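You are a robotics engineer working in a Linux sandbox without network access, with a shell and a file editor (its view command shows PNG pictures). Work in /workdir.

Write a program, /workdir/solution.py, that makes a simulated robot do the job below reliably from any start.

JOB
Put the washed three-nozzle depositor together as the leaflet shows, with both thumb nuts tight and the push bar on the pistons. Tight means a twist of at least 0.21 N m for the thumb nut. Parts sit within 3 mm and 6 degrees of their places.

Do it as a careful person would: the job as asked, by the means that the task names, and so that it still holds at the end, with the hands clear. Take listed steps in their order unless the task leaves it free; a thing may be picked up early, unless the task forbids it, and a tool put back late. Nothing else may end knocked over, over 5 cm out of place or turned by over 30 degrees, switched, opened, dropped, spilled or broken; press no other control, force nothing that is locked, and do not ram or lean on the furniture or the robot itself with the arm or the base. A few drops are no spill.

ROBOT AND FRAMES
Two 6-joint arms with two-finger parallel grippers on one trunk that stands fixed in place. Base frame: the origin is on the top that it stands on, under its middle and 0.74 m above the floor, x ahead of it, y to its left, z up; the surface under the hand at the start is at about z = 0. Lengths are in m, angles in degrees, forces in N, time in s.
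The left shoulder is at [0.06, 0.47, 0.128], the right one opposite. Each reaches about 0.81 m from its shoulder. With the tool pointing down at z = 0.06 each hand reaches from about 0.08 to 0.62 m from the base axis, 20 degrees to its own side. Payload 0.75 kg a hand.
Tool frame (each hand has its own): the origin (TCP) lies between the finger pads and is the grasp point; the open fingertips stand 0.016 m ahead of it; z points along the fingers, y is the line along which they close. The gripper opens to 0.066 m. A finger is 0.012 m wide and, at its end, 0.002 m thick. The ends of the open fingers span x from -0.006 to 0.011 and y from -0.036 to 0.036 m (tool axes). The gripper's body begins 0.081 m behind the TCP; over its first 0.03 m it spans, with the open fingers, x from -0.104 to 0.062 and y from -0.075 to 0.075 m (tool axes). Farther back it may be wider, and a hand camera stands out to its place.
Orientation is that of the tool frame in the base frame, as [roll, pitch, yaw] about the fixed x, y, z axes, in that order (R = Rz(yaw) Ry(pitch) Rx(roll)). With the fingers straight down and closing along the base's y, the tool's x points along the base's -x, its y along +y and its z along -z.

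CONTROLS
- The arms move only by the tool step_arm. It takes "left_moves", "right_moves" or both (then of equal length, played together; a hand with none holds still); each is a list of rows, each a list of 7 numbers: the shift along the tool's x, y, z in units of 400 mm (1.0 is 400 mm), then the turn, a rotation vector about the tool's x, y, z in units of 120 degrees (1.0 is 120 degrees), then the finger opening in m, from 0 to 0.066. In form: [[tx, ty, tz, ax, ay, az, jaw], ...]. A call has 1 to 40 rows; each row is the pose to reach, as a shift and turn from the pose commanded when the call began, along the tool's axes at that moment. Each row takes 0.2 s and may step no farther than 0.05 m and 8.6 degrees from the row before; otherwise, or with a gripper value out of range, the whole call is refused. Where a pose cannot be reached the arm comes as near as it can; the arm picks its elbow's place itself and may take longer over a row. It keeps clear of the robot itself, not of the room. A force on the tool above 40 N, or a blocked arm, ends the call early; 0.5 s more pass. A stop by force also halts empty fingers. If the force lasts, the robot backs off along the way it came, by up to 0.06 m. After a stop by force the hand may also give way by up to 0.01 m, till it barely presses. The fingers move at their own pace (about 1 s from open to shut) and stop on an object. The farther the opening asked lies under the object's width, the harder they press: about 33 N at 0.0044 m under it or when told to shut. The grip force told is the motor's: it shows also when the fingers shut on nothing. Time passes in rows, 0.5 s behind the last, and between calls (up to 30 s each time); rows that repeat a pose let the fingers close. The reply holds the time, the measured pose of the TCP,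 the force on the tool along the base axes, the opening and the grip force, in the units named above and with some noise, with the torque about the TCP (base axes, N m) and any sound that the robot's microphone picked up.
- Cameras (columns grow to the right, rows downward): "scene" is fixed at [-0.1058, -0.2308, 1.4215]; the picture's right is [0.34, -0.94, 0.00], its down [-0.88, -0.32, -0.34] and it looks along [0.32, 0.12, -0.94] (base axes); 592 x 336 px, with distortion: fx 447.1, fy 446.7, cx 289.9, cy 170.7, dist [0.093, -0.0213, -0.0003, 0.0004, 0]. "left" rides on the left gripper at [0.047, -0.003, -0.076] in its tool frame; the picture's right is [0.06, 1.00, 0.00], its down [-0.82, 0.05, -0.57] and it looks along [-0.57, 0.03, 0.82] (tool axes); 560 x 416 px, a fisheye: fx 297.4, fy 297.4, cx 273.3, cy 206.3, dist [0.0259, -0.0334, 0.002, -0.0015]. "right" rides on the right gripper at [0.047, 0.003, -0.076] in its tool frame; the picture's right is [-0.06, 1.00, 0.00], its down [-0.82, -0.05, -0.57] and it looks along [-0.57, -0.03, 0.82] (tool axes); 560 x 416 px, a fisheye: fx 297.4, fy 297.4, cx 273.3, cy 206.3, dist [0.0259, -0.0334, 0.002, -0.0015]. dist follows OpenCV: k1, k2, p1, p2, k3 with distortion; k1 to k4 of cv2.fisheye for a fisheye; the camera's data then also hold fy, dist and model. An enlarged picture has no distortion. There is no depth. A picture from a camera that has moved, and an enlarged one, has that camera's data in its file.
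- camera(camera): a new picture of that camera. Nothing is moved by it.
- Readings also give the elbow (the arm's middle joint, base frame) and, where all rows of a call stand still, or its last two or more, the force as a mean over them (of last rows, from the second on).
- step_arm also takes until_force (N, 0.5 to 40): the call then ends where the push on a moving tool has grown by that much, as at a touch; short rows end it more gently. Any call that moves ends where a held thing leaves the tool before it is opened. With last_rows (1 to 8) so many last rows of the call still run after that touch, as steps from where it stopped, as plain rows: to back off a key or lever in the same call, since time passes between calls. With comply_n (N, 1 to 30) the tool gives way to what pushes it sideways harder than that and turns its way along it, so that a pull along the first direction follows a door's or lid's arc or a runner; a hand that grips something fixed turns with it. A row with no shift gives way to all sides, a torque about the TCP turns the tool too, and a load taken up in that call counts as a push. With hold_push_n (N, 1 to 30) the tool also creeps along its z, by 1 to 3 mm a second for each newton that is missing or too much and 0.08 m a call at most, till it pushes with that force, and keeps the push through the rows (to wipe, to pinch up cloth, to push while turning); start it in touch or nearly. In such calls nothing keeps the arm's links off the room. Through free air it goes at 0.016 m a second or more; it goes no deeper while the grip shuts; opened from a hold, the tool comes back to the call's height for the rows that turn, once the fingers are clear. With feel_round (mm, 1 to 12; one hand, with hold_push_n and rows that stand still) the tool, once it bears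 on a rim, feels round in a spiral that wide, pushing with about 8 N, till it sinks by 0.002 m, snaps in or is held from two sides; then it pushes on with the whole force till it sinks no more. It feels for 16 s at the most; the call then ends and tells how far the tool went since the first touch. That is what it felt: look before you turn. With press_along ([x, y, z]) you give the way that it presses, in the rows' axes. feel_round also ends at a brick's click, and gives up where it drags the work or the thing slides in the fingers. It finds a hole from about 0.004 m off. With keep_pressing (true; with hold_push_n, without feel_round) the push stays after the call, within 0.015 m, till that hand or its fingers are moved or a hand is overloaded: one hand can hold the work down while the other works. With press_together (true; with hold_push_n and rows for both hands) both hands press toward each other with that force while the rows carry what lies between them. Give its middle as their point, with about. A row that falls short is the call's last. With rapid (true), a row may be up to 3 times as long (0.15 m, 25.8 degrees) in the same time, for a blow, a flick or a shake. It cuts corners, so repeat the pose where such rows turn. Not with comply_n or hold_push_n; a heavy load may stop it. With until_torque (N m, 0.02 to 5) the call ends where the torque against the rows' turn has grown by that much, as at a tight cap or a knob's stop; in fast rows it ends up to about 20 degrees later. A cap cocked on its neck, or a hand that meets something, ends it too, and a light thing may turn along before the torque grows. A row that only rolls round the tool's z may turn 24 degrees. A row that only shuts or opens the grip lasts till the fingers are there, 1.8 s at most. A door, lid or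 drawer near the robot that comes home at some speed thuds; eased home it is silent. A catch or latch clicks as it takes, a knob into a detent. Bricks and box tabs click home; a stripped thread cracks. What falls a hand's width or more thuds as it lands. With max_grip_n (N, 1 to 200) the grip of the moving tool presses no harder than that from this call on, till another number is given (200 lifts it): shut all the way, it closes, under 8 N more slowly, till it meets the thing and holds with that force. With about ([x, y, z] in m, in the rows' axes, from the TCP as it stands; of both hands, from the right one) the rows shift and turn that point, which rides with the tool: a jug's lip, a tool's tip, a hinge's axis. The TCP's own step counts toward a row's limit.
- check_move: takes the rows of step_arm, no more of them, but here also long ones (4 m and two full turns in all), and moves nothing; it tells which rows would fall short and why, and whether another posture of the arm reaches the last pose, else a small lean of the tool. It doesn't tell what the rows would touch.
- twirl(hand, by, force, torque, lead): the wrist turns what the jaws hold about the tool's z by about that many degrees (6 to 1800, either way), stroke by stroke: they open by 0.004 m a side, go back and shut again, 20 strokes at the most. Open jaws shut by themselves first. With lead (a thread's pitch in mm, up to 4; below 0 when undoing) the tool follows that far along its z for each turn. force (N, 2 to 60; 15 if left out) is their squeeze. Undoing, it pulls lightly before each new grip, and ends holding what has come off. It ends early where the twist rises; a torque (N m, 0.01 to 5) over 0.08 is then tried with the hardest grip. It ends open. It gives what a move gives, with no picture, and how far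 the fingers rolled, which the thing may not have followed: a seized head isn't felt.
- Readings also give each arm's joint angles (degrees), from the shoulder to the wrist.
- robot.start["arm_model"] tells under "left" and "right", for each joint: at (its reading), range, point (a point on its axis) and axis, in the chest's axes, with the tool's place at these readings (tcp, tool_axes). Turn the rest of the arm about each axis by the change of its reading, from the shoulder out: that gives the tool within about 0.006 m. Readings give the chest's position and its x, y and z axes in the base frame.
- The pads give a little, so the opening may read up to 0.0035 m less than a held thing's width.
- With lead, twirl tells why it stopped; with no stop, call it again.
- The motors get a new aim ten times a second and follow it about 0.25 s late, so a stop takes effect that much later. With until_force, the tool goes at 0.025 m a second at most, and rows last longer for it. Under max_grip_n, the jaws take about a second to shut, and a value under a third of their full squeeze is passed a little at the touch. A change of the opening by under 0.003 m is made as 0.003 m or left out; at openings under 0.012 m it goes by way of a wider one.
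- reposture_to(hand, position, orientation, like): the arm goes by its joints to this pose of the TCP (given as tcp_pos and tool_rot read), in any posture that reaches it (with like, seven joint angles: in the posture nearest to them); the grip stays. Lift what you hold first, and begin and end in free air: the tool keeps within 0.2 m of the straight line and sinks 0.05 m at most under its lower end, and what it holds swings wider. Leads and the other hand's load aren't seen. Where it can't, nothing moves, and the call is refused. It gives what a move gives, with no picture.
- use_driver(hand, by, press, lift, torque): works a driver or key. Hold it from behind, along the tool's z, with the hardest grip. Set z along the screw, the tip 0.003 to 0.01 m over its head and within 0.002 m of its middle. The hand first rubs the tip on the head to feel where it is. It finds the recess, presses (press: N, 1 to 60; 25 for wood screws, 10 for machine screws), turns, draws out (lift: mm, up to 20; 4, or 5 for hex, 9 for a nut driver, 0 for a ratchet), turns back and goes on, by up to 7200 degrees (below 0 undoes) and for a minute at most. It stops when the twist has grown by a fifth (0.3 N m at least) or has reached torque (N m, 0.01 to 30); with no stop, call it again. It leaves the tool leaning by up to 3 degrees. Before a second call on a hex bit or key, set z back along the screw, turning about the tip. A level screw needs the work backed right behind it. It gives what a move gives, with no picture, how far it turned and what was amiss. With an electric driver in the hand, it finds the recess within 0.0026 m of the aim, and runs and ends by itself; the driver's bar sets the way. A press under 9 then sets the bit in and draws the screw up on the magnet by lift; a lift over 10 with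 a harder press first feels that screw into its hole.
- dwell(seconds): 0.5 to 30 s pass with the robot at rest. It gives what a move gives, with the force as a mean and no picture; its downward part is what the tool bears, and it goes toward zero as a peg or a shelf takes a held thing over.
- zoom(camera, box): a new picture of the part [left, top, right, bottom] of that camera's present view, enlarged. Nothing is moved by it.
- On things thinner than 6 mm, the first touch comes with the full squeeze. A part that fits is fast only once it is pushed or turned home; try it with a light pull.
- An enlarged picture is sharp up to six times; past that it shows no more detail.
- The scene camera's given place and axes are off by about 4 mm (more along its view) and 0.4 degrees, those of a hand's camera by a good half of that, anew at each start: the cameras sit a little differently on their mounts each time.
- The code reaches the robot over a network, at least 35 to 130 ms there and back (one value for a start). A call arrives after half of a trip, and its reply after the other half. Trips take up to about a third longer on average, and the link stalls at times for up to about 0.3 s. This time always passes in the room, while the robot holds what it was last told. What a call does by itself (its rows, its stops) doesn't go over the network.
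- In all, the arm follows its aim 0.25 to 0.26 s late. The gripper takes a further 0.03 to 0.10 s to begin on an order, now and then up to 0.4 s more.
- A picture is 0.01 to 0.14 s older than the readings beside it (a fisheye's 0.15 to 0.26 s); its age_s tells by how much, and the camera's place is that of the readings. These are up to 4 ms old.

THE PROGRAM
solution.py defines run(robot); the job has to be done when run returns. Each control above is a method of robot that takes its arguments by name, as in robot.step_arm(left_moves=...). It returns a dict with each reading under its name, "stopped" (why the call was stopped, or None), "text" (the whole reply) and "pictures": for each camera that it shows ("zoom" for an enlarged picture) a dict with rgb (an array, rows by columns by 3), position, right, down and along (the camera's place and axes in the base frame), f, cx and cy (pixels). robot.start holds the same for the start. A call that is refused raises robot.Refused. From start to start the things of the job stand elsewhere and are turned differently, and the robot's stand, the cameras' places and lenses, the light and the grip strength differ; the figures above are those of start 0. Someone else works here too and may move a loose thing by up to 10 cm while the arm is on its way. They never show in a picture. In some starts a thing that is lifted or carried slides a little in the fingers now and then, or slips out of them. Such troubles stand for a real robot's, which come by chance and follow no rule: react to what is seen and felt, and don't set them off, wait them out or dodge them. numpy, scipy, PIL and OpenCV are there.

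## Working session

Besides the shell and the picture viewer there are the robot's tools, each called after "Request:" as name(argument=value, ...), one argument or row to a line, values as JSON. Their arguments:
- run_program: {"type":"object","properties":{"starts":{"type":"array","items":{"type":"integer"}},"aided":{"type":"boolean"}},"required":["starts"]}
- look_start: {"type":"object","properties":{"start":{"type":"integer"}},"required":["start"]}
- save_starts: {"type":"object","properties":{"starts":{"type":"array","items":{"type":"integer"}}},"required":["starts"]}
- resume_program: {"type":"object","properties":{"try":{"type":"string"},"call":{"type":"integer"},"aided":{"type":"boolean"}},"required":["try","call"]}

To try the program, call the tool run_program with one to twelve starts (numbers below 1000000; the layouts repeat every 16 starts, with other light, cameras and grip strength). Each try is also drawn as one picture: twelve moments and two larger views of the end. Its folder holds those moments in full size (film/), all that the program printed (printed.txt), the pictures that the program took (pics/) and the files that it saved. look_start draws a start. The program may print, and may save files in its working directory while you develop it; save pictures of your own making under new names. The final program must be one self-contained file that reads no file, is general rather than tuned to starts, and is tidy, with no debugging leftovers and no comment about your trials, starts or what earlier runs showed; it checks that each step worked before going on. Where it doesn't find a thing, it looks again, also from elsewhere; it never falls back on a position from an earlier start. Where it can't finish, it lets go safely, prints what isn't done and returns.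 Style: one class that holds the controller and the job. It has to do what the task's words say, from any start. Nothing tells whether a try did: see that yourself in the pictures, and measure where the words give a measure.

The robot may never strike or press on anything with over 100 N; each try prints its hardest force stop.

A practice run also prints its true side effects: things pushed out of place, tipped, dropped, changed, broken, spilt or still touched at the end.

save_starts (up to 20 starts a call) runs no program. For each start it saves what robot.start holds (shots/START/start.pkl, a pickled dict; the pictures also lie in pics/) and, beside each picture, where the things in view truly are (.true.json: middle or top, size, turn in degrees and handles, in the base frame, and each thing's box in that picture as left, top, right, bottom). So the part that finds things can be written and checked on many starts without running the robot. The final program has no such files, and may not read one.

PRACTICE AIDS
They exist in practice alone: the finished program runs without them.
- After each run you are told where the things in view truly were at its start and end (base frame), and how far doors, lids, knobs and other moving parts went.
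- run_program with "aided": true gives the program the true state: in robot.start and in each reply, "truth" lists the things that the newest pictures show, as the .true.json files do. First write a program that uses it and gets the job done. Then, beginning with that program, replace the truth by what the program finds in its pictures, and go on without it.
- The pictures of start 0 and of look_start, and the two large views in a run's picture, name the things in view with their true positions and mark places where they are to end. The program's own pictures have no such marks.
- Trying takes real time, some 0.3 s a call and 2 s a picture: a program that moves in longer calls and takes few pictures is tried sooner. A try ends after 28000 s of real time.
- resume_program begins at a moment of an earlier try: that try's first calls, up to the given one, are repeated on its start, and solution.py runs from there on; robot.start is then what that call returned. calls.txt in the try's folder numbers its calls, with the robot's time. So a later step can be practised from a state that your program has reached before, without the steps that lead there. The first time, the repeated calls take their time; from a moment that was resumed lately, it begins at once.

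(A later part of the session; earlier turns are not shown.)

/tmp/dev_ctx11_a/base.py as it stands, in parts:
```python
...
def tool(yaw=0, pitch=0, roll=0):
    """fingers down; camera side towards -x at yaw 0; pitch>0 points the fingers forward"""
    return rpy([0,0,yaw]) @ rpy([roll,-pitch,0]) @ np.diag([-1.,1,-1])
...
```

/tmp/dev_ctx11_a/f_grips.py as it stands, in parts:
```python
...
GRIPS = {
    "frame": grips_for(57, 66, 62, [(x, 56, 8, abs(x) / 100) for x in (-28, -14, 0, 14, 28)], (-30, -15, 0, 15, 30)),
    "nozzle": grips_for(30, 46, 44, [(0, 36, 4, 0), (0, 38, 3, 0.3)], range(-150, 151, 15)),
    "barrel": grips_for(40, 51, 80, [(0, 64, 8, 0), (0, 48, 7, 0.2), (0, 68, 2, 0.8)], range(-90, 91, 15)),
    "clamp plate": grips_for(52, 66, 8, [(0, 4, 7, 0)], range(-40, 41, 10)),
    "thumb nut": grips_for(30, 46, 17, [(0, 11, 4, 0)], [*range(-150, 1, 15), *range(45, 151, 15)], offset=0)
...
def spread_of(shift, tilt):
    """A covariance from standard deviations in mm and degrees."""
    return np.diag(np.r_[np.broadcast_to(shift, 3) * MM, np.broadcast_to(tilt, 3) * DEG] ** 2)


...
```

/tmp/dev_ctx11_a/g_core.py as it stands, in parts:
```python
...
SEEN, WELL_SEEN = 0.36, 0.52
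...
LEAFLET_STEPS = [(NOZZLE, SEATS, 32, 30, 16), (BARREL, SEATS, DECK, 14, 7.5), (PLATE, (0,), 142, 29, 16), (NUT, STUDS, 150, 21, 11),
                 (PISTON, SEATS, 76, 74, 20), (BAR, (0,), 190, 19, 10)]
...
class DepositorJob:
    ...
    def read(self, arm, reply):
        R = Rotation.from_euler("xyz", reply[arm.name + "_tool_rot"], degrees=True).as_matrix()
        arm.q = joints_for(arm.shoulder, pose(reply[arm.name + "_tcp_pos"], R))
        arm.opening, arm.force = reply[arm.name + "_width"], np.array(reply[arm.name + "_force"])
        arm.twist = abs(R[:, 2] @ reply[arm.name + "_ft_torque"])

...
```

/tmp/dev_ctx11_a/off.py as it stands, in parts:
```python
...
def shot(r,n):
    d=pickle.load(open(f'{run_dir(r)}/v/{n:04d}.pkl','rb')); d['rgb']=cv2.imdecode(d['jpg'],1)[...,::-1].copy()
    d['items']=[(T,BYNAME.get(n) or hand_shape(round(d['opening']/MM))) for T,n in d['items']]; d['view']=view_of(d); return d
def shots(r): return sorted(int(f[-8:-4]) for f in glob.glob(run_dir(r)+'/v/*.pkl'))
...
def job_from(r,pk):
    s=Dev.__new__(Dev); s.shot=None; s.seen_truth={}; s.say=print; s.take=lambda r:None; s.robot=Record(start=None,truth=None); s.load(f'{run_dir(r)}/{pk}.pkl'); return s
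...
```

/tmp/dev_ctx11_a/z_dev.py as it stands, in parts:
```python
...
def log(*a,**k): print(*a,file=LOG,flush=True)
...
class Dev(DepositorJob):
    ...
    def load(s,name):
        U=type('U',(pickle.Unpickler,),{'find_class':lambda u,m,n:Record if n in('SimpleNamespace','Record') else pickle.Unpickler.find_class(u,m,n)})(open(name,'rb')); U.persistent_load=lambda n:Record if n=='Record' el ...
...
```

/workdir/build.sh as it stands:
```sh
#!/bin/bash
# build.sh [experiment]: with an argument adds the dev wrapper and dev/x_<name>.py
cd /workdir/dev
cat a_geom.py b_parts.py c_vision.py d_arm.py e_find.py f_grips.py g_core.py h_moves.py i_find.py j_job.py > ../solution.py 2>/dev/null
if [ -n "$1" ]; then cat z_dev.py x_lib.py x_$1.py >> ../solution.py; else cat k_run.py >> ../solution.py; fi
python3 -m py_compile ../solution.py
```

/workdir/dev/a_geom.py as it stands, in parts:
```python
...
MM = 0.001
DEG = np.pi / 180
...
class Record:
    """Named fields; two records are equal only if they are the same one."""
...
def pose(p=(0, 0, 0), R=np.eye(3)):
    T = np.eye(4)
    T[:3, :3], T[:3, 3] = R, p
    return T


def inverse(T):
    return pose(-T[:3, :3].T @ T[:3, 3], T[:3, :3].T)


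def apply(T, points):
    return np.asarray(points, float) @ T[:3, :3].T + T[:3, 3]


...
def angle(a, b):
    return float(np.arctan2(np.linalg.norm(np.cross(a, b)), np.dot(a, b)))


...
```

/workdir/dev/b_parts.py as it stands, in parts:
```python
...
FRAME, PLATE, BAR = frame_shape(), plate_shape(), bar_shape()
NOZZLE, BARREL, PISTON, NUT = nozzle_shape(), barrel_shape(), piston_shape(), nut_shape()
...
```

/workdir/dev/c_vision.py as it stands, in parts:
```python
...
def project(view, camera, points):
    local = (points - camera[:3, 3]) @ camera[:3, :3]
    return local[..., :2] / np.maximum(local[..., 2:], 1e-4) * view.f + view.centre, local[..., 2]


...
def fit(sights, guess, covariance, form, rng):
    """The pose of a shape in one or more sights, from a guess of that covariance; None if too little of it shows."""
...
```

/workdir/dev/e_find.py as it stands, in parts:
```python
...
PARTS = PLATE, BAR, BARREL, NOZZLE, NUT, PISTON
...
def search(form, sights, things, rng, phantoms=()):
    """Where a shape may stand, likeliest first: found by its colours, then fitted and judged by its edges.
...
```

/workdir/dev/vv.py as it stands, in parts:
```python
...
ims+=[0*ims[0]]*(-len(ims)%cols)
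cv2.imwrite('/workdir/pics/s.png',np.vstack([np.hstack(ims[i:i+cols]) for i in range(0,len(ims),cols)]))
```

Request:
run_program(
  starts=[70,71,72,73,74,75,76,77],
)

```text
start 70: the program ran to its end; ended at 1132 s after 867 calls; force stops 0; side effects: none; picture: runs/048_start70/film.png
truly, at the start (base frame, m): depositor frame middle [0.282, 0.024, 0.086], turned -29.0 degrees; depositor nozzle middle [0.328, 0.362, 0.04], turned -90.0 degrees; depositor barrel middle [0.408, 0.367, 0.048], turned -90.0 degrees; depositor piston middle [0.547, -0.205, 0.011], turned -84.0 degrees; depositor nozzle middle [0.328, 0.3, 0.04], turned -90.0 degrees; depositor barrel middle [0.249, 0.395, 0.048], turned -99.0 degrees; depositor piston middle [0.368, -0.371, 0.074], turned 92.0 degrees; depositor nozzle middle [0.328, 0.238, 0.04], turned -90.0 degrees; depositor barrel middle [0.496, 0.236, 0.04], turned 20.0 degrees; depositor piston middle [0.431, -0.353, 0.074], turned -178.0 degrees; clamp plate middle [0.264, -0.25, 0.024], turned -92.0 degrees; push bar middle [0.34, -0.253, 0.027], turned -92.0 degrees; thumb nut middle [0.232, 0.337, 0.017], turned 93.0 degrees; thumb nut middle [0.221, 0.269, 0.01], turned 32.0 degrees; piston drainer middle [0.336, -0.253, 0.01], turned -92.0 degrees; depositor leaflet middle [0.604, 0.032, 0.133], turned -92.0 degrees
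truly, at the end (base frame, m): depositor frame middle [0.264, 0.051, 0.086], turned 37.0 degrees; depositor nozzle middle [0.22, 0.016, 0.054], turned -97.0 degrees; depositor barrel middle [0.219, 0.016, 0.102], turned 154.0 degrees; depositor piston middle [0.219, 0.016, 0.142], turned 61.0 degrees; depositor nozzle middle [0.265, 0.051, 0.054], turned -157.0 degrees; depositor barrel middle [0.265, 0.051, 0.102], turned -75.0 degrees; depositor piston middle [0.309, 0.084, 0.142], turned 47.0 degrees; depositor nozzle middle [0.309, 0.084, 0.054], turned -11.0 degrees; depositor barrel middle [0.308, 0.084, 0.102], turned -113.0 degrees; depositor piston middle [0.265, 0.051, 0.142], turned -128.0 degrees; clamp plate middle [0.263, 0.051, 0.146], turned 37.0 degrees; push bar middle [0.265, 0.051, 0.197], turned 37.0 degrees; thumb nut middle [0.183, -0.011, 0.158], turned 21.0 degrees; thumb nut middle [0.345, 0.113, 0.158], turned 125.0 degrees; barrel drainer middle [0.338, 0.301, 0.024], turned -91.0 degrees; piston drainer middle [0.336, -0.253, 0.01], turned -92.0 degrees
The depositor is put together.

start 71: the program ran to its end; ended at 1091 s after 851 calls; force stops 0; side effects: none; picture: runs/048_start71/film.png
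truly, at the start (base frame, m): depositor frame middle [0.233, 0.014, 0.086], turned 6.0 degrees; depositor nozzle middle [0.328, 0.362, 0.04], turned -90.0 degrees; depositor barrel middle [0.265, 0.452, 0.019], turned 1.0 degrees; depositor piston middle [0.352, -0.375, 0.074], turned -16.0 degrees; depositor nozzle middle [0.328, 0.3, 0.04], turned -90.0 degrees; depositor barrel middle [0.408, 0.3, 0.048], turned -90.0 degrees; depositor piston middle [0.406, -0.15, 0.074], turned -91.0 degrees; depositor nozzle middle [0.328, 0.238, 0.04], turned -90.0 degrees; depositor barrel middle [0.497, 0.23, 0.02], turned 90.0 degrees; depositor piston middle [0.434, -0.316, 0.074], turned 178.0 degrees; clamp plate middle [0.267, -0.255, 0.024], turned -93.0 degrees; push bar middle [0.343, -0.259, 0.027], turned -93.0 degrees; thumb nut middle [0.445, 0.382, 0.017], turned -60.0 degrees; thumb nut middle [0.333, 0.191, 0.01], turned -42.0 degrees; depositor leaflet middle [0.602, -0.009, 0.133], turned -90.0 degrees; piston drainer middle [0.339, -0.259, 0.01], turned -93.0 degrees
truly, at the end (base frame, m): depositor frame middle [0.245, 0.015, 0.086], turned 33.0 degrees; depositor nozzle middle [0.198, -0.015, 0.054], turned -102.0 degrees; depositor barrel middle [0.292, 0.044, 0.102], turned -43.0 degrees; depositor piston middle [0.198, -0.014, 0.142], turned 112.0 degrees; depositor nozzle middle [0.245, 0.015, 0.054], turned 136.0 degrees; depositor barrel middle [0.198, -0.015, 0.102], turned -38.0 degrees; depositor piston middle [0.293, 0.045, 0.142], turned -64.0 degrees; depositor nozzle middle [0.293, 0.045, 0.054], turned -13.0 degrees; depositor barrel middle [0.245, 0.015, 0.102], turned 109.0 degrees; depositor piston middle [0.245, 0.015, 0.142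], turned -150.0 degrees; clamp plate middle [0.247, 0.015, 0.146], turned -147.0 degrees; push bar middle [0.245, 0.016, 0.197], turned 33.0 degrees; thumb nut middle [0.16, -0.04, 0.158], turned -129.0 degrees; thumb nut middle [0.331, 0.07, 0.158], turned -162.0 degrees; barrel drainer middle [0.336, 0.303, 0.024], turned -92.0 degrees; piston drainer middle [0.339, -0.259, 0.01], turned -94.0 degrees
Setback: the piston slipped in the hand.
The depositor is put together.

start 72: the program ran to its end; ended at 1367 s after 993 calls; force stops 1, the hardest at 40 N; side effects: none; picture: runs/048_start72/film.png
truly, at the start (base frame, m): depositor frame middle [0.339, 0.053, 0.086], turned -158.0 degrees; depositor nozzle middle [0.327, 0.347, 0.04], turned -89.0 degrees; depositor barrel middle [0.478, 0.451, 0.02], turned -173.0 degrees; depositor piston middle [0.34, -0.13, 0.074], turned -131.0 degrees; depositor nozzle middle [0.328, 0.285, 0.04], turned -89.0 degrees; depositor barrel middle [0.408, 0.287, 0.048], turned -89.0 degrees; depositor piston middle [0.412, -0.25, 0.074], turned -90.0 degrees; depositor nozzle middle [0.33, 0.224, 0.04], turned -89.0 degrees; depositor barrel middle [0.482, 0.234, 0.043], turned -96.0 degrees; depositor piston middle [0.446, -0.371, 0.074], turned -72.0 degrees; clamp plate middle [0.268, -0.25, 0.024], turned -90.0 degrees; push bar middle [0.344, -0.25, 0.027], turned -90.0 degrees; thumb nut middle [0.255, 0.393, 0.012], turned -161.0 degrees; thumb nut middle [0.272, 0.307, 0.017], turned -175.0 degrees; piston drainer middle [0.34, -0.25, 0.01], turned -90.0 degrees; depositor leaflet middle [0.587, 0.095, 0.133], turned -91.0 degrees
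truly, at the end (base frame, m): depositor frame middle [0.274, 0.056, 0.086], turned -150.0 degrees; depositor nozzle middle [0.275, 0.056, 0.054], turned -147.0 degrees; depositor barrel middle [0.323, 0.083, 0.102], turned 119.0 degrees; depositor piston middle [0.226, 0.029, 0.142], turned -114.0 degrees; depositor nozzle middle [0.323, 0.084, 0.054], turned -164.0 degrees; depositor barrel middle [0.226, 0.029, 0.102], turned -50.0 degrees; depositor piston middle [0.275, 0.056, 0.142], turned -45.0 degrees; depositor nozzle middle [0.226, 0.029, 0.054], turned -58.0 degrees; depositor barrel middle [0.275, 0.056, 0.102], turned 163.0 degrees; depositor piston middle [0.323, 0.083, 0.142], turned -2.0 degrees; clamp plate middle [0.275, 0.057, 0.146], turned 30.0 degrees; push bar middle [0.275, 0.056, 0.197], turned 30.0 degrees; thumb nut middle [0.363, 0.108, 0.158], turned 18.0 degrees; thumb nut middle [0.186, 0.005, 0.158], turned 142.0 degrees; barrel drainer middle [0.337, 0.287, 0.024], turned -88.0 degrees; piston drainer middle [0.34, -0.251, 0.01], turned -90.0 degrees
Setback: the piston won't go into its place.
Setback: the piston is no longer where it was.
Setback: the piston doesn't show in its place.
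The depositor is put together.

start 73: the program ran to its end; ended at 1375 s after 1033 calls; force stops 0; side effects: none; picture: runs/048_start73/film.png
truly, at the start (base frame, m): depositor frame middle [0.235, 0.048, 0.086], turned 164.0 degrees; depositor nozzle middle [0.319, 0.373, 0.04], turned -92.0 degrees; depositor barrel middle [0.168, 0.346, 0.02], turned -95.0 degrees; depositor piston middle [0.536, -0.326, 0.011], turned 92.0 degrees; depositor nozzle middle [0.317, 0.311, 0.04], turned -92.0 degrees; depositor barrel middle [0.249, 0.41, 0.048], turned 100.0 degrees; depositor piston middle [0.408, -0.452, 0.011], turned -16.0 degrees; depositor nozzle middle [0.315, 0.25, 0.04], turned -92.0 degrees; depositor barrel middle [0.489, 0.223, 0.037], turned -153.0 degrees; depositor piston middle [0.411, -0.312, 0.074], turned -87.0 degrees; clamp plate middle [0.263, -0.248, 0.024], turned -87.0 degrees; push bar middle [0.339, -0.243, 0.027], turned -87.0 degrees; thumb nut middle [0.447, 0.29, 0.012], turned 105.0 degrees; thumb nut middle [0.227, 0.19, 0.009], turned 24.0 degrees; piston drainer middle [0.335, -0.243, 0.01], turned -87.0 degrees; depositor leaflet middle [0.604, 0.036, 0.133], turned -92.0 degrees
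truly, at the end (base frame, m): depositor frame middle [0.242, 0.055, 0.086], turned -172.0 degrees; depositor nozzle middle [0.297, 0.062, 0.054], turned -141.0 degrees; depositor barrel middle [0.296, 0.062, 0.102], turned -176.0 degrees; depositor piston middle [0.187, 0.047, 0.142], turned 109.0 degrees; depositor nozzle middle [0.242, 0.055, 0.054], turned 176.0 degrees; depositor barrel middle [0.187, 0.047, 0.102], turned 98.0 degrees; depositor piston middle [0.242, 0.055, 0.142], turned -93.0 degrees; depositor nozzle middle [0.187, 0.047, 0.054], turned -97.0 degrees; depositor barrel middle [0.242, 0.054, 0.102], turned 84.0 degrees; depositor piston middle [0.297, 0.063, 0.142], turned 179.0 degrees; clamp plate middle [0.242, 0.055, 0.146], turned 8.0 degrees; push bar middle [0.243, 0.055, 0.197], turned 8.0 degrees; thumb nut middle [0.343, 0.069, 0.158], turned 25.0 degrees; thumb nut middle [0.141, 0.041, 0.158], turned 51.0 degrees; barrel drainer middle [0.328, 0.31, 0.024], turned -92.0 degrees; piston drainer middle [0.335, -0.243, 0.01], turned -87.0 degrees
Setback: the piston is no longer where it was.
Setback: the piston doesn't show in its place.
The depositor is put together.

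start 74: the program ran to its end; ended at 1078 s after 803 calls; force stops 0; side effects: none; picture: runs/048_start74/film.png
truly, at the start (base frame, m): depositor frame middle [0.242, 0.029, 0.086], turned 34.0 degrees; depositor nozzle middle [0.328, 0.362, 0.04], turned -90.0 degrees; depositor barrel middle [0.513, 0.376, 0.019], turned -93.0 degrees; depositor piston middle [0.414, -0.13, 0.074], turned 93.0 degrees; depositor nozzle middle [0.328, 0.3, 0.04], turned -90.0 degrees; depositor barrel middle [0.408, 0.3, 0.048], turned -90.0 degrees; depositor piston middle [0.54, -0.342, 0.011], turned 90.0 degrees; depositor nozzle middle [0.328, 0.239, 0.04], turned -90.0 degrees; depositor barrel middle [0.408, 0.233, 0.048], turned -90.0 degrees; depositor piston middle [0.4, -0.353, 0.074], turned 84.0 degrees; clamp plate middle [0.265, -0.25, 0.024], turned -89.0 degrees; push bar middle [0.341, -0.249, 0.027], turned -89.0 degrees; thumb nut middle [0.22, 0.378, 0.01], turned -128.0 degrees; thumb nut middle [0.249, 0.287, 0.017], turned -156.0 degrees; piston drainer middle [0.337, -0.249, 0.01], turned -89.0 degrees; barrel drainer middle [0.34, 0.3, 0.024], turned -90.0 degrees
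truly, at the end (base frame, m): depositor frame middle [0.238, 0.035, 0.086], turned 37.0 degrees; depositor nozzle middle [0.194, 0.0, 0.054], turned -51.0 degrees; depositor barrel middle [0.282, 0.068, 0.102], turned -127.0 degrees; depositor piston middle [0.239, 0.035, 0.142], turned 126.0 degrees; depositor nozzle middle [0.282, 0.068, 0.054], turned -111.0 degrees; depositor barrel middle [0.239, 0.035, 0.102], turned -167.0 degrees; depositor piston middle [0.194, 0.001, 0.142], turned -154.0 degrees; depositor nozzle middle [0.239, 0.035, 0.054], turned -143.0 degrees; depositor barrel middle [0.195, 0.0, 0.102], turned -178.0 degrees; depositor piston middle [0.282, 0.069, 0.142], turned 45.0 degrees; clamp plate middle [0.238, 0.035, 0.146], turned 38.0 degrees; push bar middle [0.238, 0.036, 0.197], turned 38.0 degrees; thumb nut middle [0.319, 0.097, 0.158], turned 74.0 degrees; thumb nut middle [0.157, -0.027, 0.158], turned 167.0 degrees; barrel drainer middle [0.338, 0.301, 0.024], turned -90.0 degrees; piston drainer middle [0.337, -0.249, 0.01], turned -89.0 degrees
The depositor is put together.

start 75: the program ran to its end; ended at 1177 s after 890 calls; force stops 0; side effects: none; picture: runs/048_start75/film.png
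truly, at the start (base frame, m): depositor frame middle [0.227, 0.029, 0.086], turned -27.0 degrees; depositor nozzle middle [0.322, 0.37, 0.04], turned -86.0 degrees; depositor barrel middle [0.375, 0.461, 0.019], turned -177.0 degrees; depositor piston middle [0.324, -0.136, 0.074], turned -98.0 degrees; depositor nozzle middle [0.326, 0.308, 0.04], turned -86.0 degrees; depositor barrel middle [0.438, 0.377, 0.048], turned 30.0 degrees; depositor piston middle [0.434, -0.049, 0.011], turned -6.0 degrees; depositor nozzle middle [0.331, 0.247, 0.04], turned -86.0 degrees; depositor barrel middle [0.492, 0.301, 0.019], turned 94.0 degrees; depositor piston middle [0.517, -0.432, 0.011], turned -124.0 degrees; clamp plate middle [0.268, -0.25, 0.024], turned -90.0 degrees; push bar middle [0.344, -0.25, 0.027], turned -90.0 degrees; thumb nut middle [0.259, 0.218, 0.017], turned 7.0 degrees; thumb nut middle [0.26, 0.398, 0.017], turned 140.0 degrees; depositor leaflet middle [0.577, -0.018, 0.133], turned -91.0 degrees; piston drainer middle [0.34, -0.25, 0.01], turned -90.0 degrees
truly, at the end (base frame, m): depositor frame middle [0.194, 0.026, 0.086], turned -71.0 degrees; depositor nozzle middle [0.177, 0.079, 0.054], turned -98.0 degrees; depositor barrel middle [0.177, 0.079, 0.102], turned -146.0 degrees; depositor piston middle [0.177, 0.08, 0.142], turned -69.0 degrees; depositor nozzle middle [0.213, -0.027, 0.054], turned 53.0 degrees; depositor barrel middle [0.213, -0.028, 0.102], turned -30.0 degrees; depositor piston middle [0.194, 0.026, 0.142], turned 167.0 degrees; depositor nozzle middle [0.194, 0.026, 0.054], turned -35.0 degrees; depositor barrel middle [0.194, 0.025, 0.102], turned 153.0 degrees; depositor piston middle [0.213, -0.027,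 0.143], turned -43.0 degrees; clamp plate middle [0.194, 0.026, 0.146], turned 109.0 degrees; push bar middle [0.195, 0.027, 0.198], turned 109.0 degrees; thumb nut middle [0.227, -0.07, 0.158], turned -4.0 degrees; thumb nut middle [0.162, 0.123, 0.158], turned 51.0 degrees; barrel drainer middle [0.336, 0.309, 0.024], turned -86.0 degrees; piston drainer middle [0.34, -0.25, 0.01], turned -90.0 degrees
The depositor is put together.

start 76: the program ran to its end; ended at 1440 s after 977 calls; force stops 0; side effects: none; picture: runs/048_start76/film.png
truly, at the start (base frame, m): depositor frame middle [0.226, 0.046, 0.086], turned 173.0 degrees; depositor nozzle middle [0.33, 0.376, 0.04], turned -91.0 degrees; depositor barrel middle [0.41, 0.38, 0.048], turned -91.0 degrees; depositor piston middle [0.432, -0.038, 0.011], turned -176.0 degrees; depositor nozzle middle [0.328, 0.315, 0.04], turned -91.0 degrees; depositor barrel middle [0.435, 0.277, 0.048], turned 74.0 degrees; depositor piston middle [0.395, -0.455, 0.011], turned -9.0 degrees; depositor nozzle middle [0.327, 0.253, 0.04], turned -91.0 degrees; depositor barrel middle [0.454, 0.107, 0.04], turned 154.0 degrees; depositor piston middle [0.527, -0.317, 0.011], turned -100.0 degrees; clamp plate middle [0.274, -0.231, 0.024], turned -95.0 degrees; push bar middle [0.35, -0.237, 0.027], turned -95.0 degrees; thumb nut middle [0.219, 0.329, 0.011], turned 161.0 degrees; thumb nut middle [0.243, 0.242, 0.017], turned -3.0 degrees; barrel drainer middle [0.34, 0.314, 0.024], turned -91.0 degrees; depositor leaflet middle [0.609, -0.017, 0.133], turned -94.0 degrees
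truly, at the end (base frame, m): depositor frame middle [0.248, 0.063, 0.086], turned -143.0 degrees; depositor nozzle middle [0.293, 0.096, 0.054], turned 157.0 degrees; depositor barrel middle [0.203, 0.029, 0.102], turned 150.0 degrees; depositor piston middle [0.25, 0.063, 0.142], turned 61.0 degrees; depositor nozzle middle [0.249, 0.063, 0.054], turned -156.0 degrees; depositor barrel middle [0.25, 0.063, 0.102], turned 101.0 degrees; depositor piston middle [0.294, 0.095, 0.142], turned -133.0 degrees; depositor nozzle middle [0.203, 0.029, 0.054], turned -87.0 degrees; depositor barrel middle [0.293, 0.095, 0.102], turned 166.0 degrees; depositor piston middle [0.204, 0.029, 0.142], turned 93.0 degrees; clamp plate middle [0.249, 0.064, 0.146], turned 37.0 degrees; push bar middle [0.249, 0.061, 0.197], turned 37.0 degrees; thumb nut middle [0.33, 0.124, 0.158], turned -137.0 degrees; thumb nut middle [0.167, 0.002, 0.158], turned -67.0 degrees; barrel drainer middle [0.338, 0.316, 0.024], turned -91.0 degrees; piston drainer middle [0.346, -0.237, 0.01], turned -95.0 degrees
Setback: the piston slipped in the hand.
Setback: the piston doesn't show in its place.
The depositor is put together.

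start 77: the program ran to its end; ended at 1222 s after 864 calls; force stops 0; side effects: none; picture: runs/048_start77/film.png
truly, at the start (base frame, m): depositor frame middle [0.339, 0.049, 0.086], turned -172.0 degrees; depositor nozzle middle [0.328, 0.362, 0.04], turned -90.0 degrees; depositor barrel middle [0.445, 0.369, 0.048], turned -143.0 degrees; depositor piston middle [0.51, -0.181, 0.055], turned 164.0 degrees; depositor nozzle middle [0.328, 0.3, 0.04], turned -90.0 degrees; depositor barrel middle [0.235, 0.318, 0.048], turned 138.0 degrees; depositor piston middle [0.505, -0.128, 0.052], turned 83.0 degrees; depositor nozzle middle [0.328, 0.238, 0.04], turned -90.0 degrees; depositor barrel middle [0.325, 0.156, 0.02], turned -5.0 degrees; depositor piston middle [0.444, -0.294, 0.074], turned -172.0 degrees; clamp plate middle [0.268, -0.25, 0.024], turned -90.0 degrees; push bar middle [0.344, -0.25, 0.027], turned -90.0 degrees; thumb nut middle [0.256, 0.408, 0.012], turned 58.0 degrees; thumb nut middle [0.461, 0.263, 0.011], turned 169.0 degrees; piston drainer middle [0.34, -0.25, 0.01], turned -90.0 degrees; barrel drainer middle [0.34, 0.3, 0.024], turned -90.0 degrees
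truly, at the end (base frame, m): depositor frame middle [0.308, 0.071, 0.086], turned -156.0 degrees; depositor nozzle middle [0.359, 0.093, 0.054], turned -165.0 degrees; depositor barrel middle [0.259, 0.048, 0.102], turned -121.0 degrees; depositor piston middle [0.308, 0.071, 0.142], turned -77.0 degrees; depositor nozzle middle [0.308, 0.07, 0.054], turned -170.0 degrees; depositor barrel middle [0.308, 0.07, 0.102], turned -168.0 degrees; depositor piston middle [0.259, 0.048, 0.142], turned -150.0 degrees; depositor nozzle middle [0.258, 0.048, 0.054], turned -63.0 degrees; depositor barrel middle [0.359, 0.093, 0.102], turned 85.0 degrees; depositor piston middle [0.36, 0.094, 0.142], turned 5.0 degrees; clamp plate middle [0.308, 0.071, 0.146], turned 24.0 degrees; push bar middle [0.31, 0.072, 0.197], turned 25.0 degrees; thumb nut middle [0.401, 0.113, 0.158], turned -93.0 degrees; thumb nut middle [0.215, 0.029, 0.158], turned 72.0 degrees; barrel drainer middle [0.339, 0.302, 0.024], turned -90.0 degrees; piston drainer middle [0.34, -0.25, 0.01], turned -90.0 degrees
Setback: the nozzle slipped in the hand.
Setback: the nozzle slipped in the hand.
Setback: the barrel slipped in the hand.
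Setback: the barrel slipped in the hand.
The depositor is put together.
```

```bash
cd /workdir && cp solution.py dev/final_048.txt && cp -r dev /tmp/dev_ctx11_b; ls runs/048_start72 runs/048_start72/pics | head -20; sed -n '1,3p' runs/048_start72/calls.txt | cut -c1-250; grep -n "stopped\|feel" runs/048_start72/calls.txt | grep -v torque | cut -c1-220
```

```text
runs/048_start72:
calls.txt
film
film.png
pics
printed.txt
solution.py

runs/048_start72/pics:
000_left.json
000_left.png
000_right.json
000_right.png
000_scene.json
000_scene.png
004_zoom.json
004_zoom.png
008_zoom.json
008_zoom.png
012_zoom.json
1 2.4 s step_arm
2 4.0 s step_arm
3 5.0 s dwell
```

View /workdir/runs/048_start72/film.png

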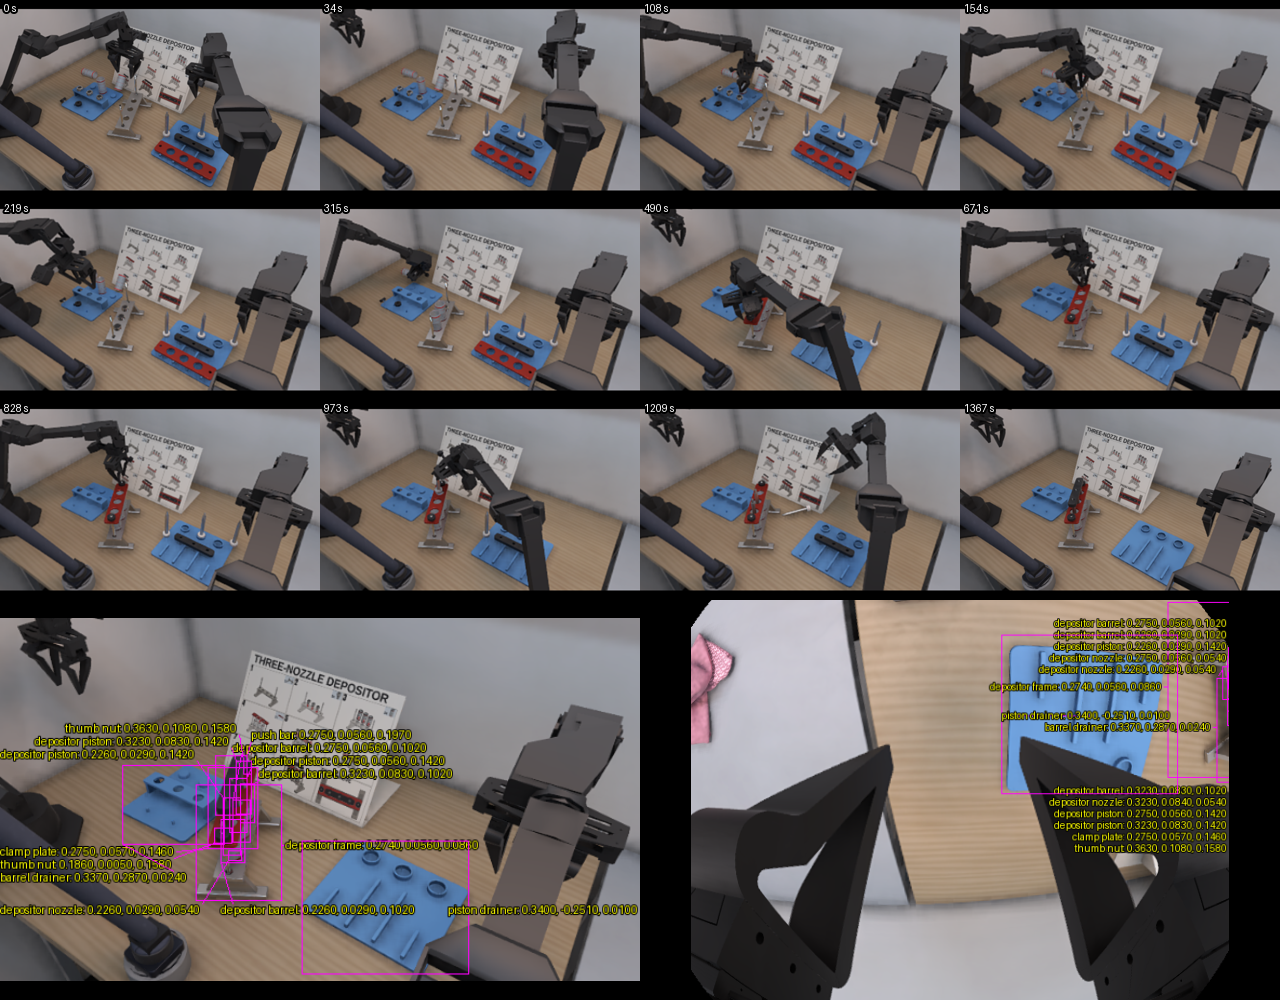

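```bash
cd /workdir && cat > dev/pz.py <<'E'
# python3 dev/pz.py RUNDIR lo hi cols size [step]: the program's own zooms between two call numbers
import sys,glob,cv2,numpy as np,re
r,lo,hi,cols,size=sys.argv[1],*map(int,sys.argv[2:6]); step=int(sys.argv[6]) if len(sys.argv)>6 else 1
T={int(l.split()[0]):l.split()[1] for l in open(f'/workdir/runs/{r}/calls.txt')}
fs=sorted((int(re.search(r'(\d+)_zoom',f)[1]),f) for f in glob.glob(f'/workdir/runs/{r}/pics/*_zoom.png')); ims=[]
for n,f in [x for x in fs if lo<=x[0]<=hi][::step]:
    im=cv2.resize(cv2.imread(f),(size,size),interpolation=cv2.INTER_AREA); cv2.putText(im,f'{n} t{T.get(n)}',(2,14),0,.5,(0,255,255),2); ims.append(im)
print(len(ims),len(fs),fs[-1][0]); ims+=[0*ims[0]]*(-len(ims)%cols)
cv2.imwrite('/workdir/pics/s.png',np.vstack([np.hstack(ims[i:i+cols]) for i in range(0,len(ims),cols)]))
E
awk '$2>1020 && $2<1030' runs/048_start72/calls.txt | head -1; awk '$2>1209 && $2<1215' runs/048_start72/calls.txt | head -1;  python3 dev/pz.py 048_start72 790 935 7 220
```

```text
750 1020.9 s dwell
877 1210.1 s dwell
28 149 1051
```

View /workdir/pics/s.png

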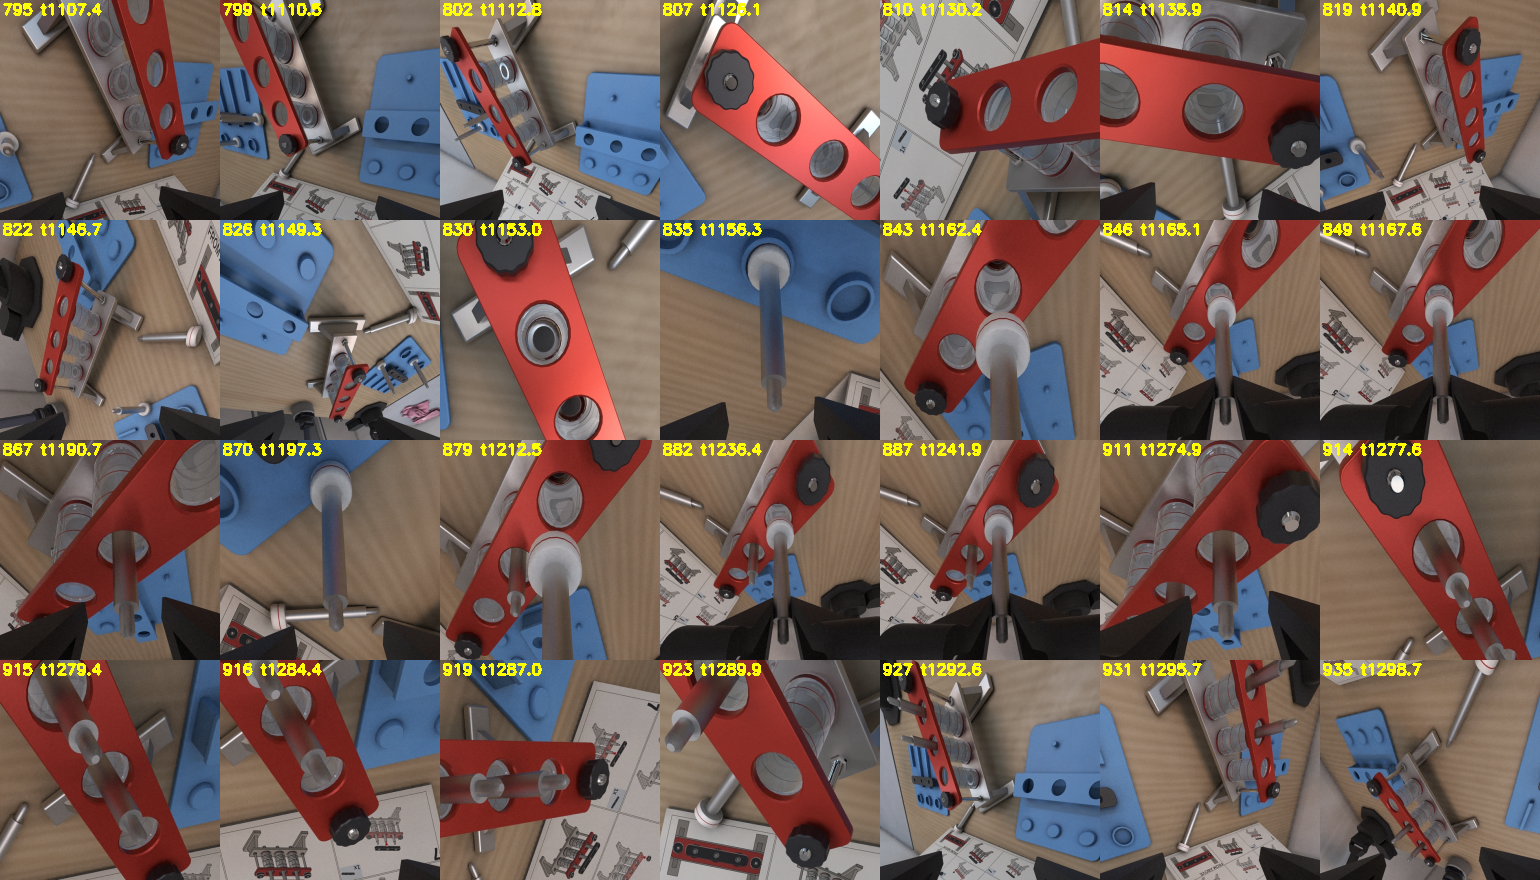

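```bash
cd /workdir && python3 dev/pz.py 048_start72 660 794 6 250
```

```text
13 149 1051
```

View /workdir/pics/s.png

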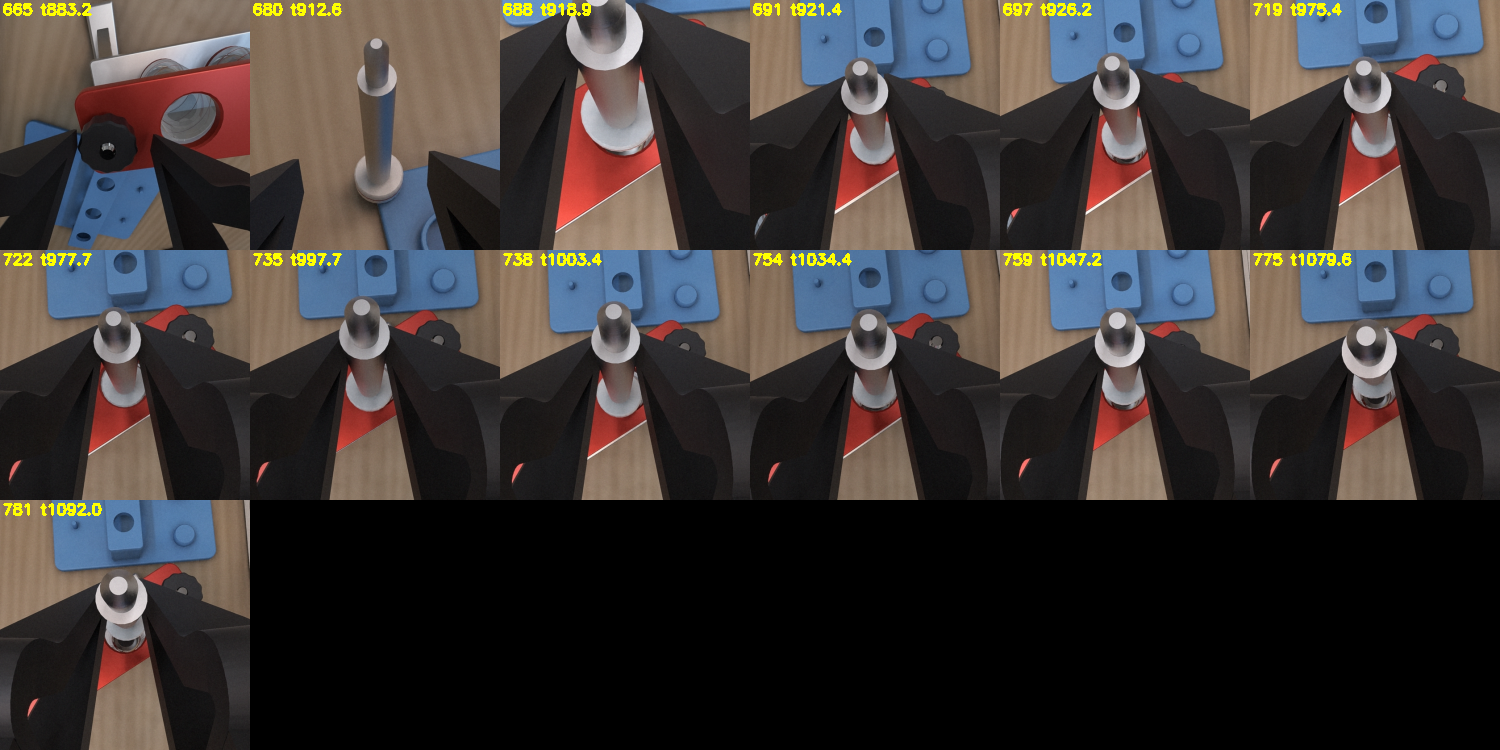

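```bash
cd /workdir && ./build.sh r && cat > /tmp/t.py <<'E'
exec(open('/workdir/dev/off.py').read())
import re,collections
st=collections.defaultdict(lambda:[0,0,0])
for f in glob.glob('/workdir/runs/03[1-7]*/log.txt')+glob.glob('/workdir/runs/04*/log.txt'):
    cur=None
    for l in open(f):
        if ' PICK ' in l:
            m=re.search(r'PICK (.*) (left|right) tilt (-?\d+) z (\d+)',l); cur=None if 'TABLE' in l else (m[1],int(m[3])); k=0
        elif cur and 'picked True' in l: st[cur][0]+=1
        elif cur and 'lowered' in l:
            k+=1; st[cur][1]+=k==2
        elif cur and 'SETBACK' in l:
            st[cur][2]+=bool(re.search("show where|isn't held|won't go",l)); cur=None
        elif 'SEAT' in l: cur=None
s=job_from('047_start62','step1')
for form in PARTS:
    print(form.name,' '.join('%d:%d/%d/%d'%(t,*v) for (n,t),v in sorted(st.items()) if n==form.name))
    G=GRIPS[form.name]; feet=np.array([inverse(g.tool@s.left.mount)[:3,3] for g in G]); n=len({g.tilt for g in G})
    print('    slope',' '.join('%.0f:%.2f'%(g.tilt/DEG,f[1]/f[2]) for g,f in list(zip(G,feet))[:n] if -50<g.tilt/DEG<91))
print(apply(inverse(s.left.mount),[0.008,0,0.016]))
E
python3 /tmp/t.py; cat > dev/seatstat.py <<'E'
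# support of full and empty seats in saved views
exec(open('/workdir/dev/off.py').read())
rng=np.random.default_rng(0); out=[]
for r in sorted(glob.glob('/workdir/runs/047*')):
    r=os.path.basename(r)
    for n in shots(r):
        d=shot(r,n); fr=[T for T,f in d['items'] if f is FRAME]
        if not fr or d['held'] or d['f']<420 and abs(d['f']-381)<3: continue
        bodies=[(T,f) for T,f in d['items']]
        def at(form,x,z): return [i for i,(T,f) in enumerate(bodies) if f is form and np.linalg.norm(T[:3,3]-apply(fr[0],np.array([x,0,z])*MM))<.01]
        for k,(form,places,z,_,_) in enumerate(LEAFLET_STEPS):
            if k and not all(at(LEAFLET_STEPS[k-1][0],x,LEAFLET_STEPS[k-1][2]) for x in LEAFLET_STEPS[k-1][1]): continue
            if k<5 and any(at(LEAFLET_STEPS[k+1][0],x,LEAFLET_STEPS[k+1][2]) for x in LEAFLET_STEPS[k+1][1]): continue
            for x in places:
                i=at(form,x,z); T=fr[0]@pose(np.array([x,0,z+7.5*(form is NUT)])*MM)
                if form is NUT and i and abs(bodies[i[0]][0][2,3]-T[2,3])>.001: continue
                px,dep=project(d['view'],d['cam'],apply(T,[Z*0,Z*form.height]))
                if px.min()<0 or px.max()>560 or dep.min()<.05: continue
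                sights=[Record(view=d['view'],camera=d['cam'],bodies=[(B,f.solids) for j,(B,f) in enumerate(bodies) if j not in i])]
                base=spread_of((3,3,1.5) if form is BAR else (.5,.5,1.5),1.5 if form in (PISTON,BAR) else .7); sl=spread_of((.1,.1,.3),.7) if form is PISTON else spread_of(.1,.1)
                fs=[fit(sights,T,base+w*sl+spread_of(.4,.2),form,rng) for w in (.25,4,36)]; fs=[f for f in fs if f]
                if not fs: continue
                b=fs[0]
                for f in fs[1:]:
                    if b.support<=WELL_SEEN and f.support>b.support+max(.06,7/f.count): b=f
                out.append((form.name,bool(i),b.support,b.count,angle(d['cam'][:3,3]-T[:3,3],Z)/DEG,r,n,x))
pickle.dump(out,open('/tmp/seatstat.pkl','wb'))
for form in PARTS:
    for full in (True,False):
        v=np.array([o[2] for o in out if o[0]==form.name and o[1]==full])
        if len(v): print(form.name,full,len(v),np.percentile(v,[0,2,10,50,90,98,100]))
E
time python3 dev/seatstat.py
```

```text
clamp plate -30:2/0/0 -20:1/0/0 -10:6/0/0 10:14/0/0 20:15/0/0 30:4/0/0 40:1/0/0
    slope -40:-0.17 -30:-0.17 -20:-0.16 -10:-0.16 0:-0.15 10:-0.14 20:-0.14 30:-0.13 40:-0.12
push bar -30:1/0/1 -20:5/1/0 -10:1/0/0 10:2/0/0 20:7/0/0 30:12/0/0 40:1/0/0
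    slope -40:-0.21 -30:-0.21 -20:-0.20 -10:-0.19 0:-0.17 10:-0.16 20:-0.15 30:-0.13 40:-0.12
barrel -90:1/0/0 -75:0/0/0 -60:1/0/0 -30:1/0/0 -15:14/0/0 0:34/0/0 15:7/0/0 30:4/0/0 45:20/0/0 60:27/0/0 75:7/0/0
    slope -45:-0.71 -30:-0.58 -15:-0.45 0:-0.33 15:-0.22 30:-0.11 45:-0.01 60:0.10 75:0.20 90:0.31
nozzle -60:1/0/0 -45:2/0/0 -30:3/0/0 -15:8/0/0 0:49/0/0 15:64/0/0 30:1/0/0 45:1/0/0 60:5/0/0
    slope -45:-0.48 -30:-0.42 -15:-0.35 0:-0.28 15:-0.20 30:-0.13 45:-0.06 60:0.01 75:0.07 90:0.13
thumb nut -15:9/0/0 0:60/8/1 15:11/2/2
    slope -45:-0.22 -30:-0.21 -15:-0.19 0:-0.16 45:-0.09 60:-0.06 75:-0.04 90:-0.02 15:-0.14 30:-0.11
piston -90:1/0/1 -60:1/0/0 -45:4/0/0 -30:35/4/0 -15:24/3/0 30:2/0/0 45:27/2/0 60:4/1/1 75:3/1/0 90:1/0/0
    slope -45:-1.02 -30:-0.77 -15:-0.57 0:-0.40 15:-0.25 30:-0.11 45:0.03 60:0.17 75:0.32 90:0.48
[ 0.   -0.02  0.1 ]
clamp plate True 16 [0.57 0.6  0.65 0.71 0.78 0.83 0.85]
clamp plate False 23 [0.04 0.04 0.05 0.09 0.13 0.15 0.15]
push bar True 16 [0.49 0.53 0.64 0.73 0.8  0.81 0.81]
push bar False 20 [0.02 0.02 0.03 0.07 0.21 0.28 0.29]
barrel True 77 [0.56 0.58 0.61 0.66 0.73 0.76 0.76]
barrel False 72 [0.03 0.03 0.04 0.07 0.1  0.13 0.14]
nozzle True 124 [0.56 0.58 0.64 0.8  0.86 0.88 0.89]
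nozzle False 47 [0.03 0.08 0.12 0.16 0.21 0.26 0.27]
thumb nut True 64 [0.13 0.54 0.58 0.64 0.7  0.73 0.79]
thumb nut False 22 [0.05 0.05 0.1  0.15 0.19 0.2  0.21]
piston True 60 [0.64 0.66 0.73 0.8  0.86 0.87 0.88]
piston False 55 [0.09 0.09 0.11 0.21 0.51 0.58 0.62]
real	0m33.964s
user	0m32.520s
sys	0m0.780s
```

```bash
cd /workdir && sed -i 's/fs=\[fit(sights,T,base+w\*sl+spread_of(.4,.2),form,rng)/fs=[fit(sights,T,base+w*sl+spread_of(.4,.2),ROD if form is PISTON else form,rng)/; s/^rng=np.random.default_rng(0); out=\[\]/rng=np.random.default_rng(0); out=[]; ROD=shape("rod",[PISTON.edges[PISTON.edges[:,2]>.075]],PISTON.solids,round=True)/; s#glob.glob(./workdir/runs/047\*.)#glob.glob("/workdir/runs/047*")+glob.glob("/workdir/runs/034*")+glob.glob("/workdir/runs/031*")#; s/if k and not all/if form is not PISTON or not all/' dev/seatstat.py && python3 dev/seatstat.py && python3 - <<'E'
import pickle
o=pickle.load(open('/tmp/seatstat.pkl','rb'))
for x in sorted([x for x in o if not x[1]],key=lambda x:-x[2])[:8]: print('empty %.2f n%d ang %.0f'%x[2:5],x[5:])
for x in sorted([x for x in o if x[1]],key=lambda x:x[2])[:6]: print('full %.2f n%d ang %.0f'%x[2:5],x[5:])
E
```

```text
piston True 175 [0.59 0.67 0.71 0.79 0.85 0.89 0.92]
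piston False 137 [0.04 0.04 0.08 0.23 0.48 0.58 0.64]
empty 0.64 n65 ang 5 ('047_start67', 593, -56.0)
empty 0.61 n70 ang 1 ('047_start66', 567, -56.0)
empty 0.58 n83 ang 8 ('047_start63', 609, 56.0)
empty 0.58 n82 ang 3 ('047_start62', 620, -56.0)
empty 0.56 n76 ang 5 ('034_start35', 610, 56.0)
empty 0.55 n81 ang 4 ('034_start33', 591, 56.0)
empty 0.55 n80 ang 3 ('034_start33', 543, 56.0)
empty 0.53 n12 ang 25 ('031_start41', 566, 56.0)
full 0.59 n45 ang 50 ('031_start36', 764, 56.0)
full 0.63 n44 ang 47 ('031_start41', 906, -56.0)
full 0.65 n51 ang 46 ('031_start36', 764, 0.0)
full 0.67 n44 ang 46 ('047_start68', 772, -56.0)
full 0.67 n49 ang 19 ('034_start37', 822, 0.0)
full 0.68 n48 ang 47 ('031_start41', 905, -56.0)
```

```bash
cd /workdir && python3 - <<'E'
import pickle,numpy as np
o=pickle.load(open('/tmp/seatstat.pkl','rb'))
for lo,hi in ((0,6),(6,10),(10,14),(14,20),(20,30),(30,60)):
    for full in (0,1):
        v=[x[2] for x in o if x[1]==full and lo<=x[4]<hi and x[3]>20]
        print(lo,hi,full,len(v),np.round(np.percentile(v,[0,50,100]),2) if v else '',end=' | ')
    print()
E
grep -h "SEAT.*piston" -A1 runs/03[1-7]*/log.txt runs/04*/log.txt | grep -o "piston:0\.[0-9]*" | cut -d: -f2 | sort -n | head -12 | tr '\n' ' '; python3 dev/pz.py 048_start73 760 1000 8 190
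```

```text
0 6 0 17 [0.28 0.5  0.64] | 0 6 1 2 [0.8 0.8 0.8] | 
6 10 0 21 [0.23 0.41 0.58] | 6 10 1 0  | 
10 14 0 20 [0.23 0.29 0.35] | 10 14 1 5 [0.84 0.87 0.92] | 
14 20 0 41 [0.04 0.14 0.36] | 14 20 1 33 [0.67 0.79 0.9 ] | 
20 30 0 24 [0.04 0.14 0.42] | 20 30 1 45 [0.69 0.8  0.87] | 
30 60 0 9 [0.07 0.17 0.24] | 30 60 1 90 [0.59 0.78 0.89] | 
0.59 0.64 0.66 0.66 0.67 0.69 0.71 0.71 0.71 0.72 0.72 0.72 32 149 1091
```

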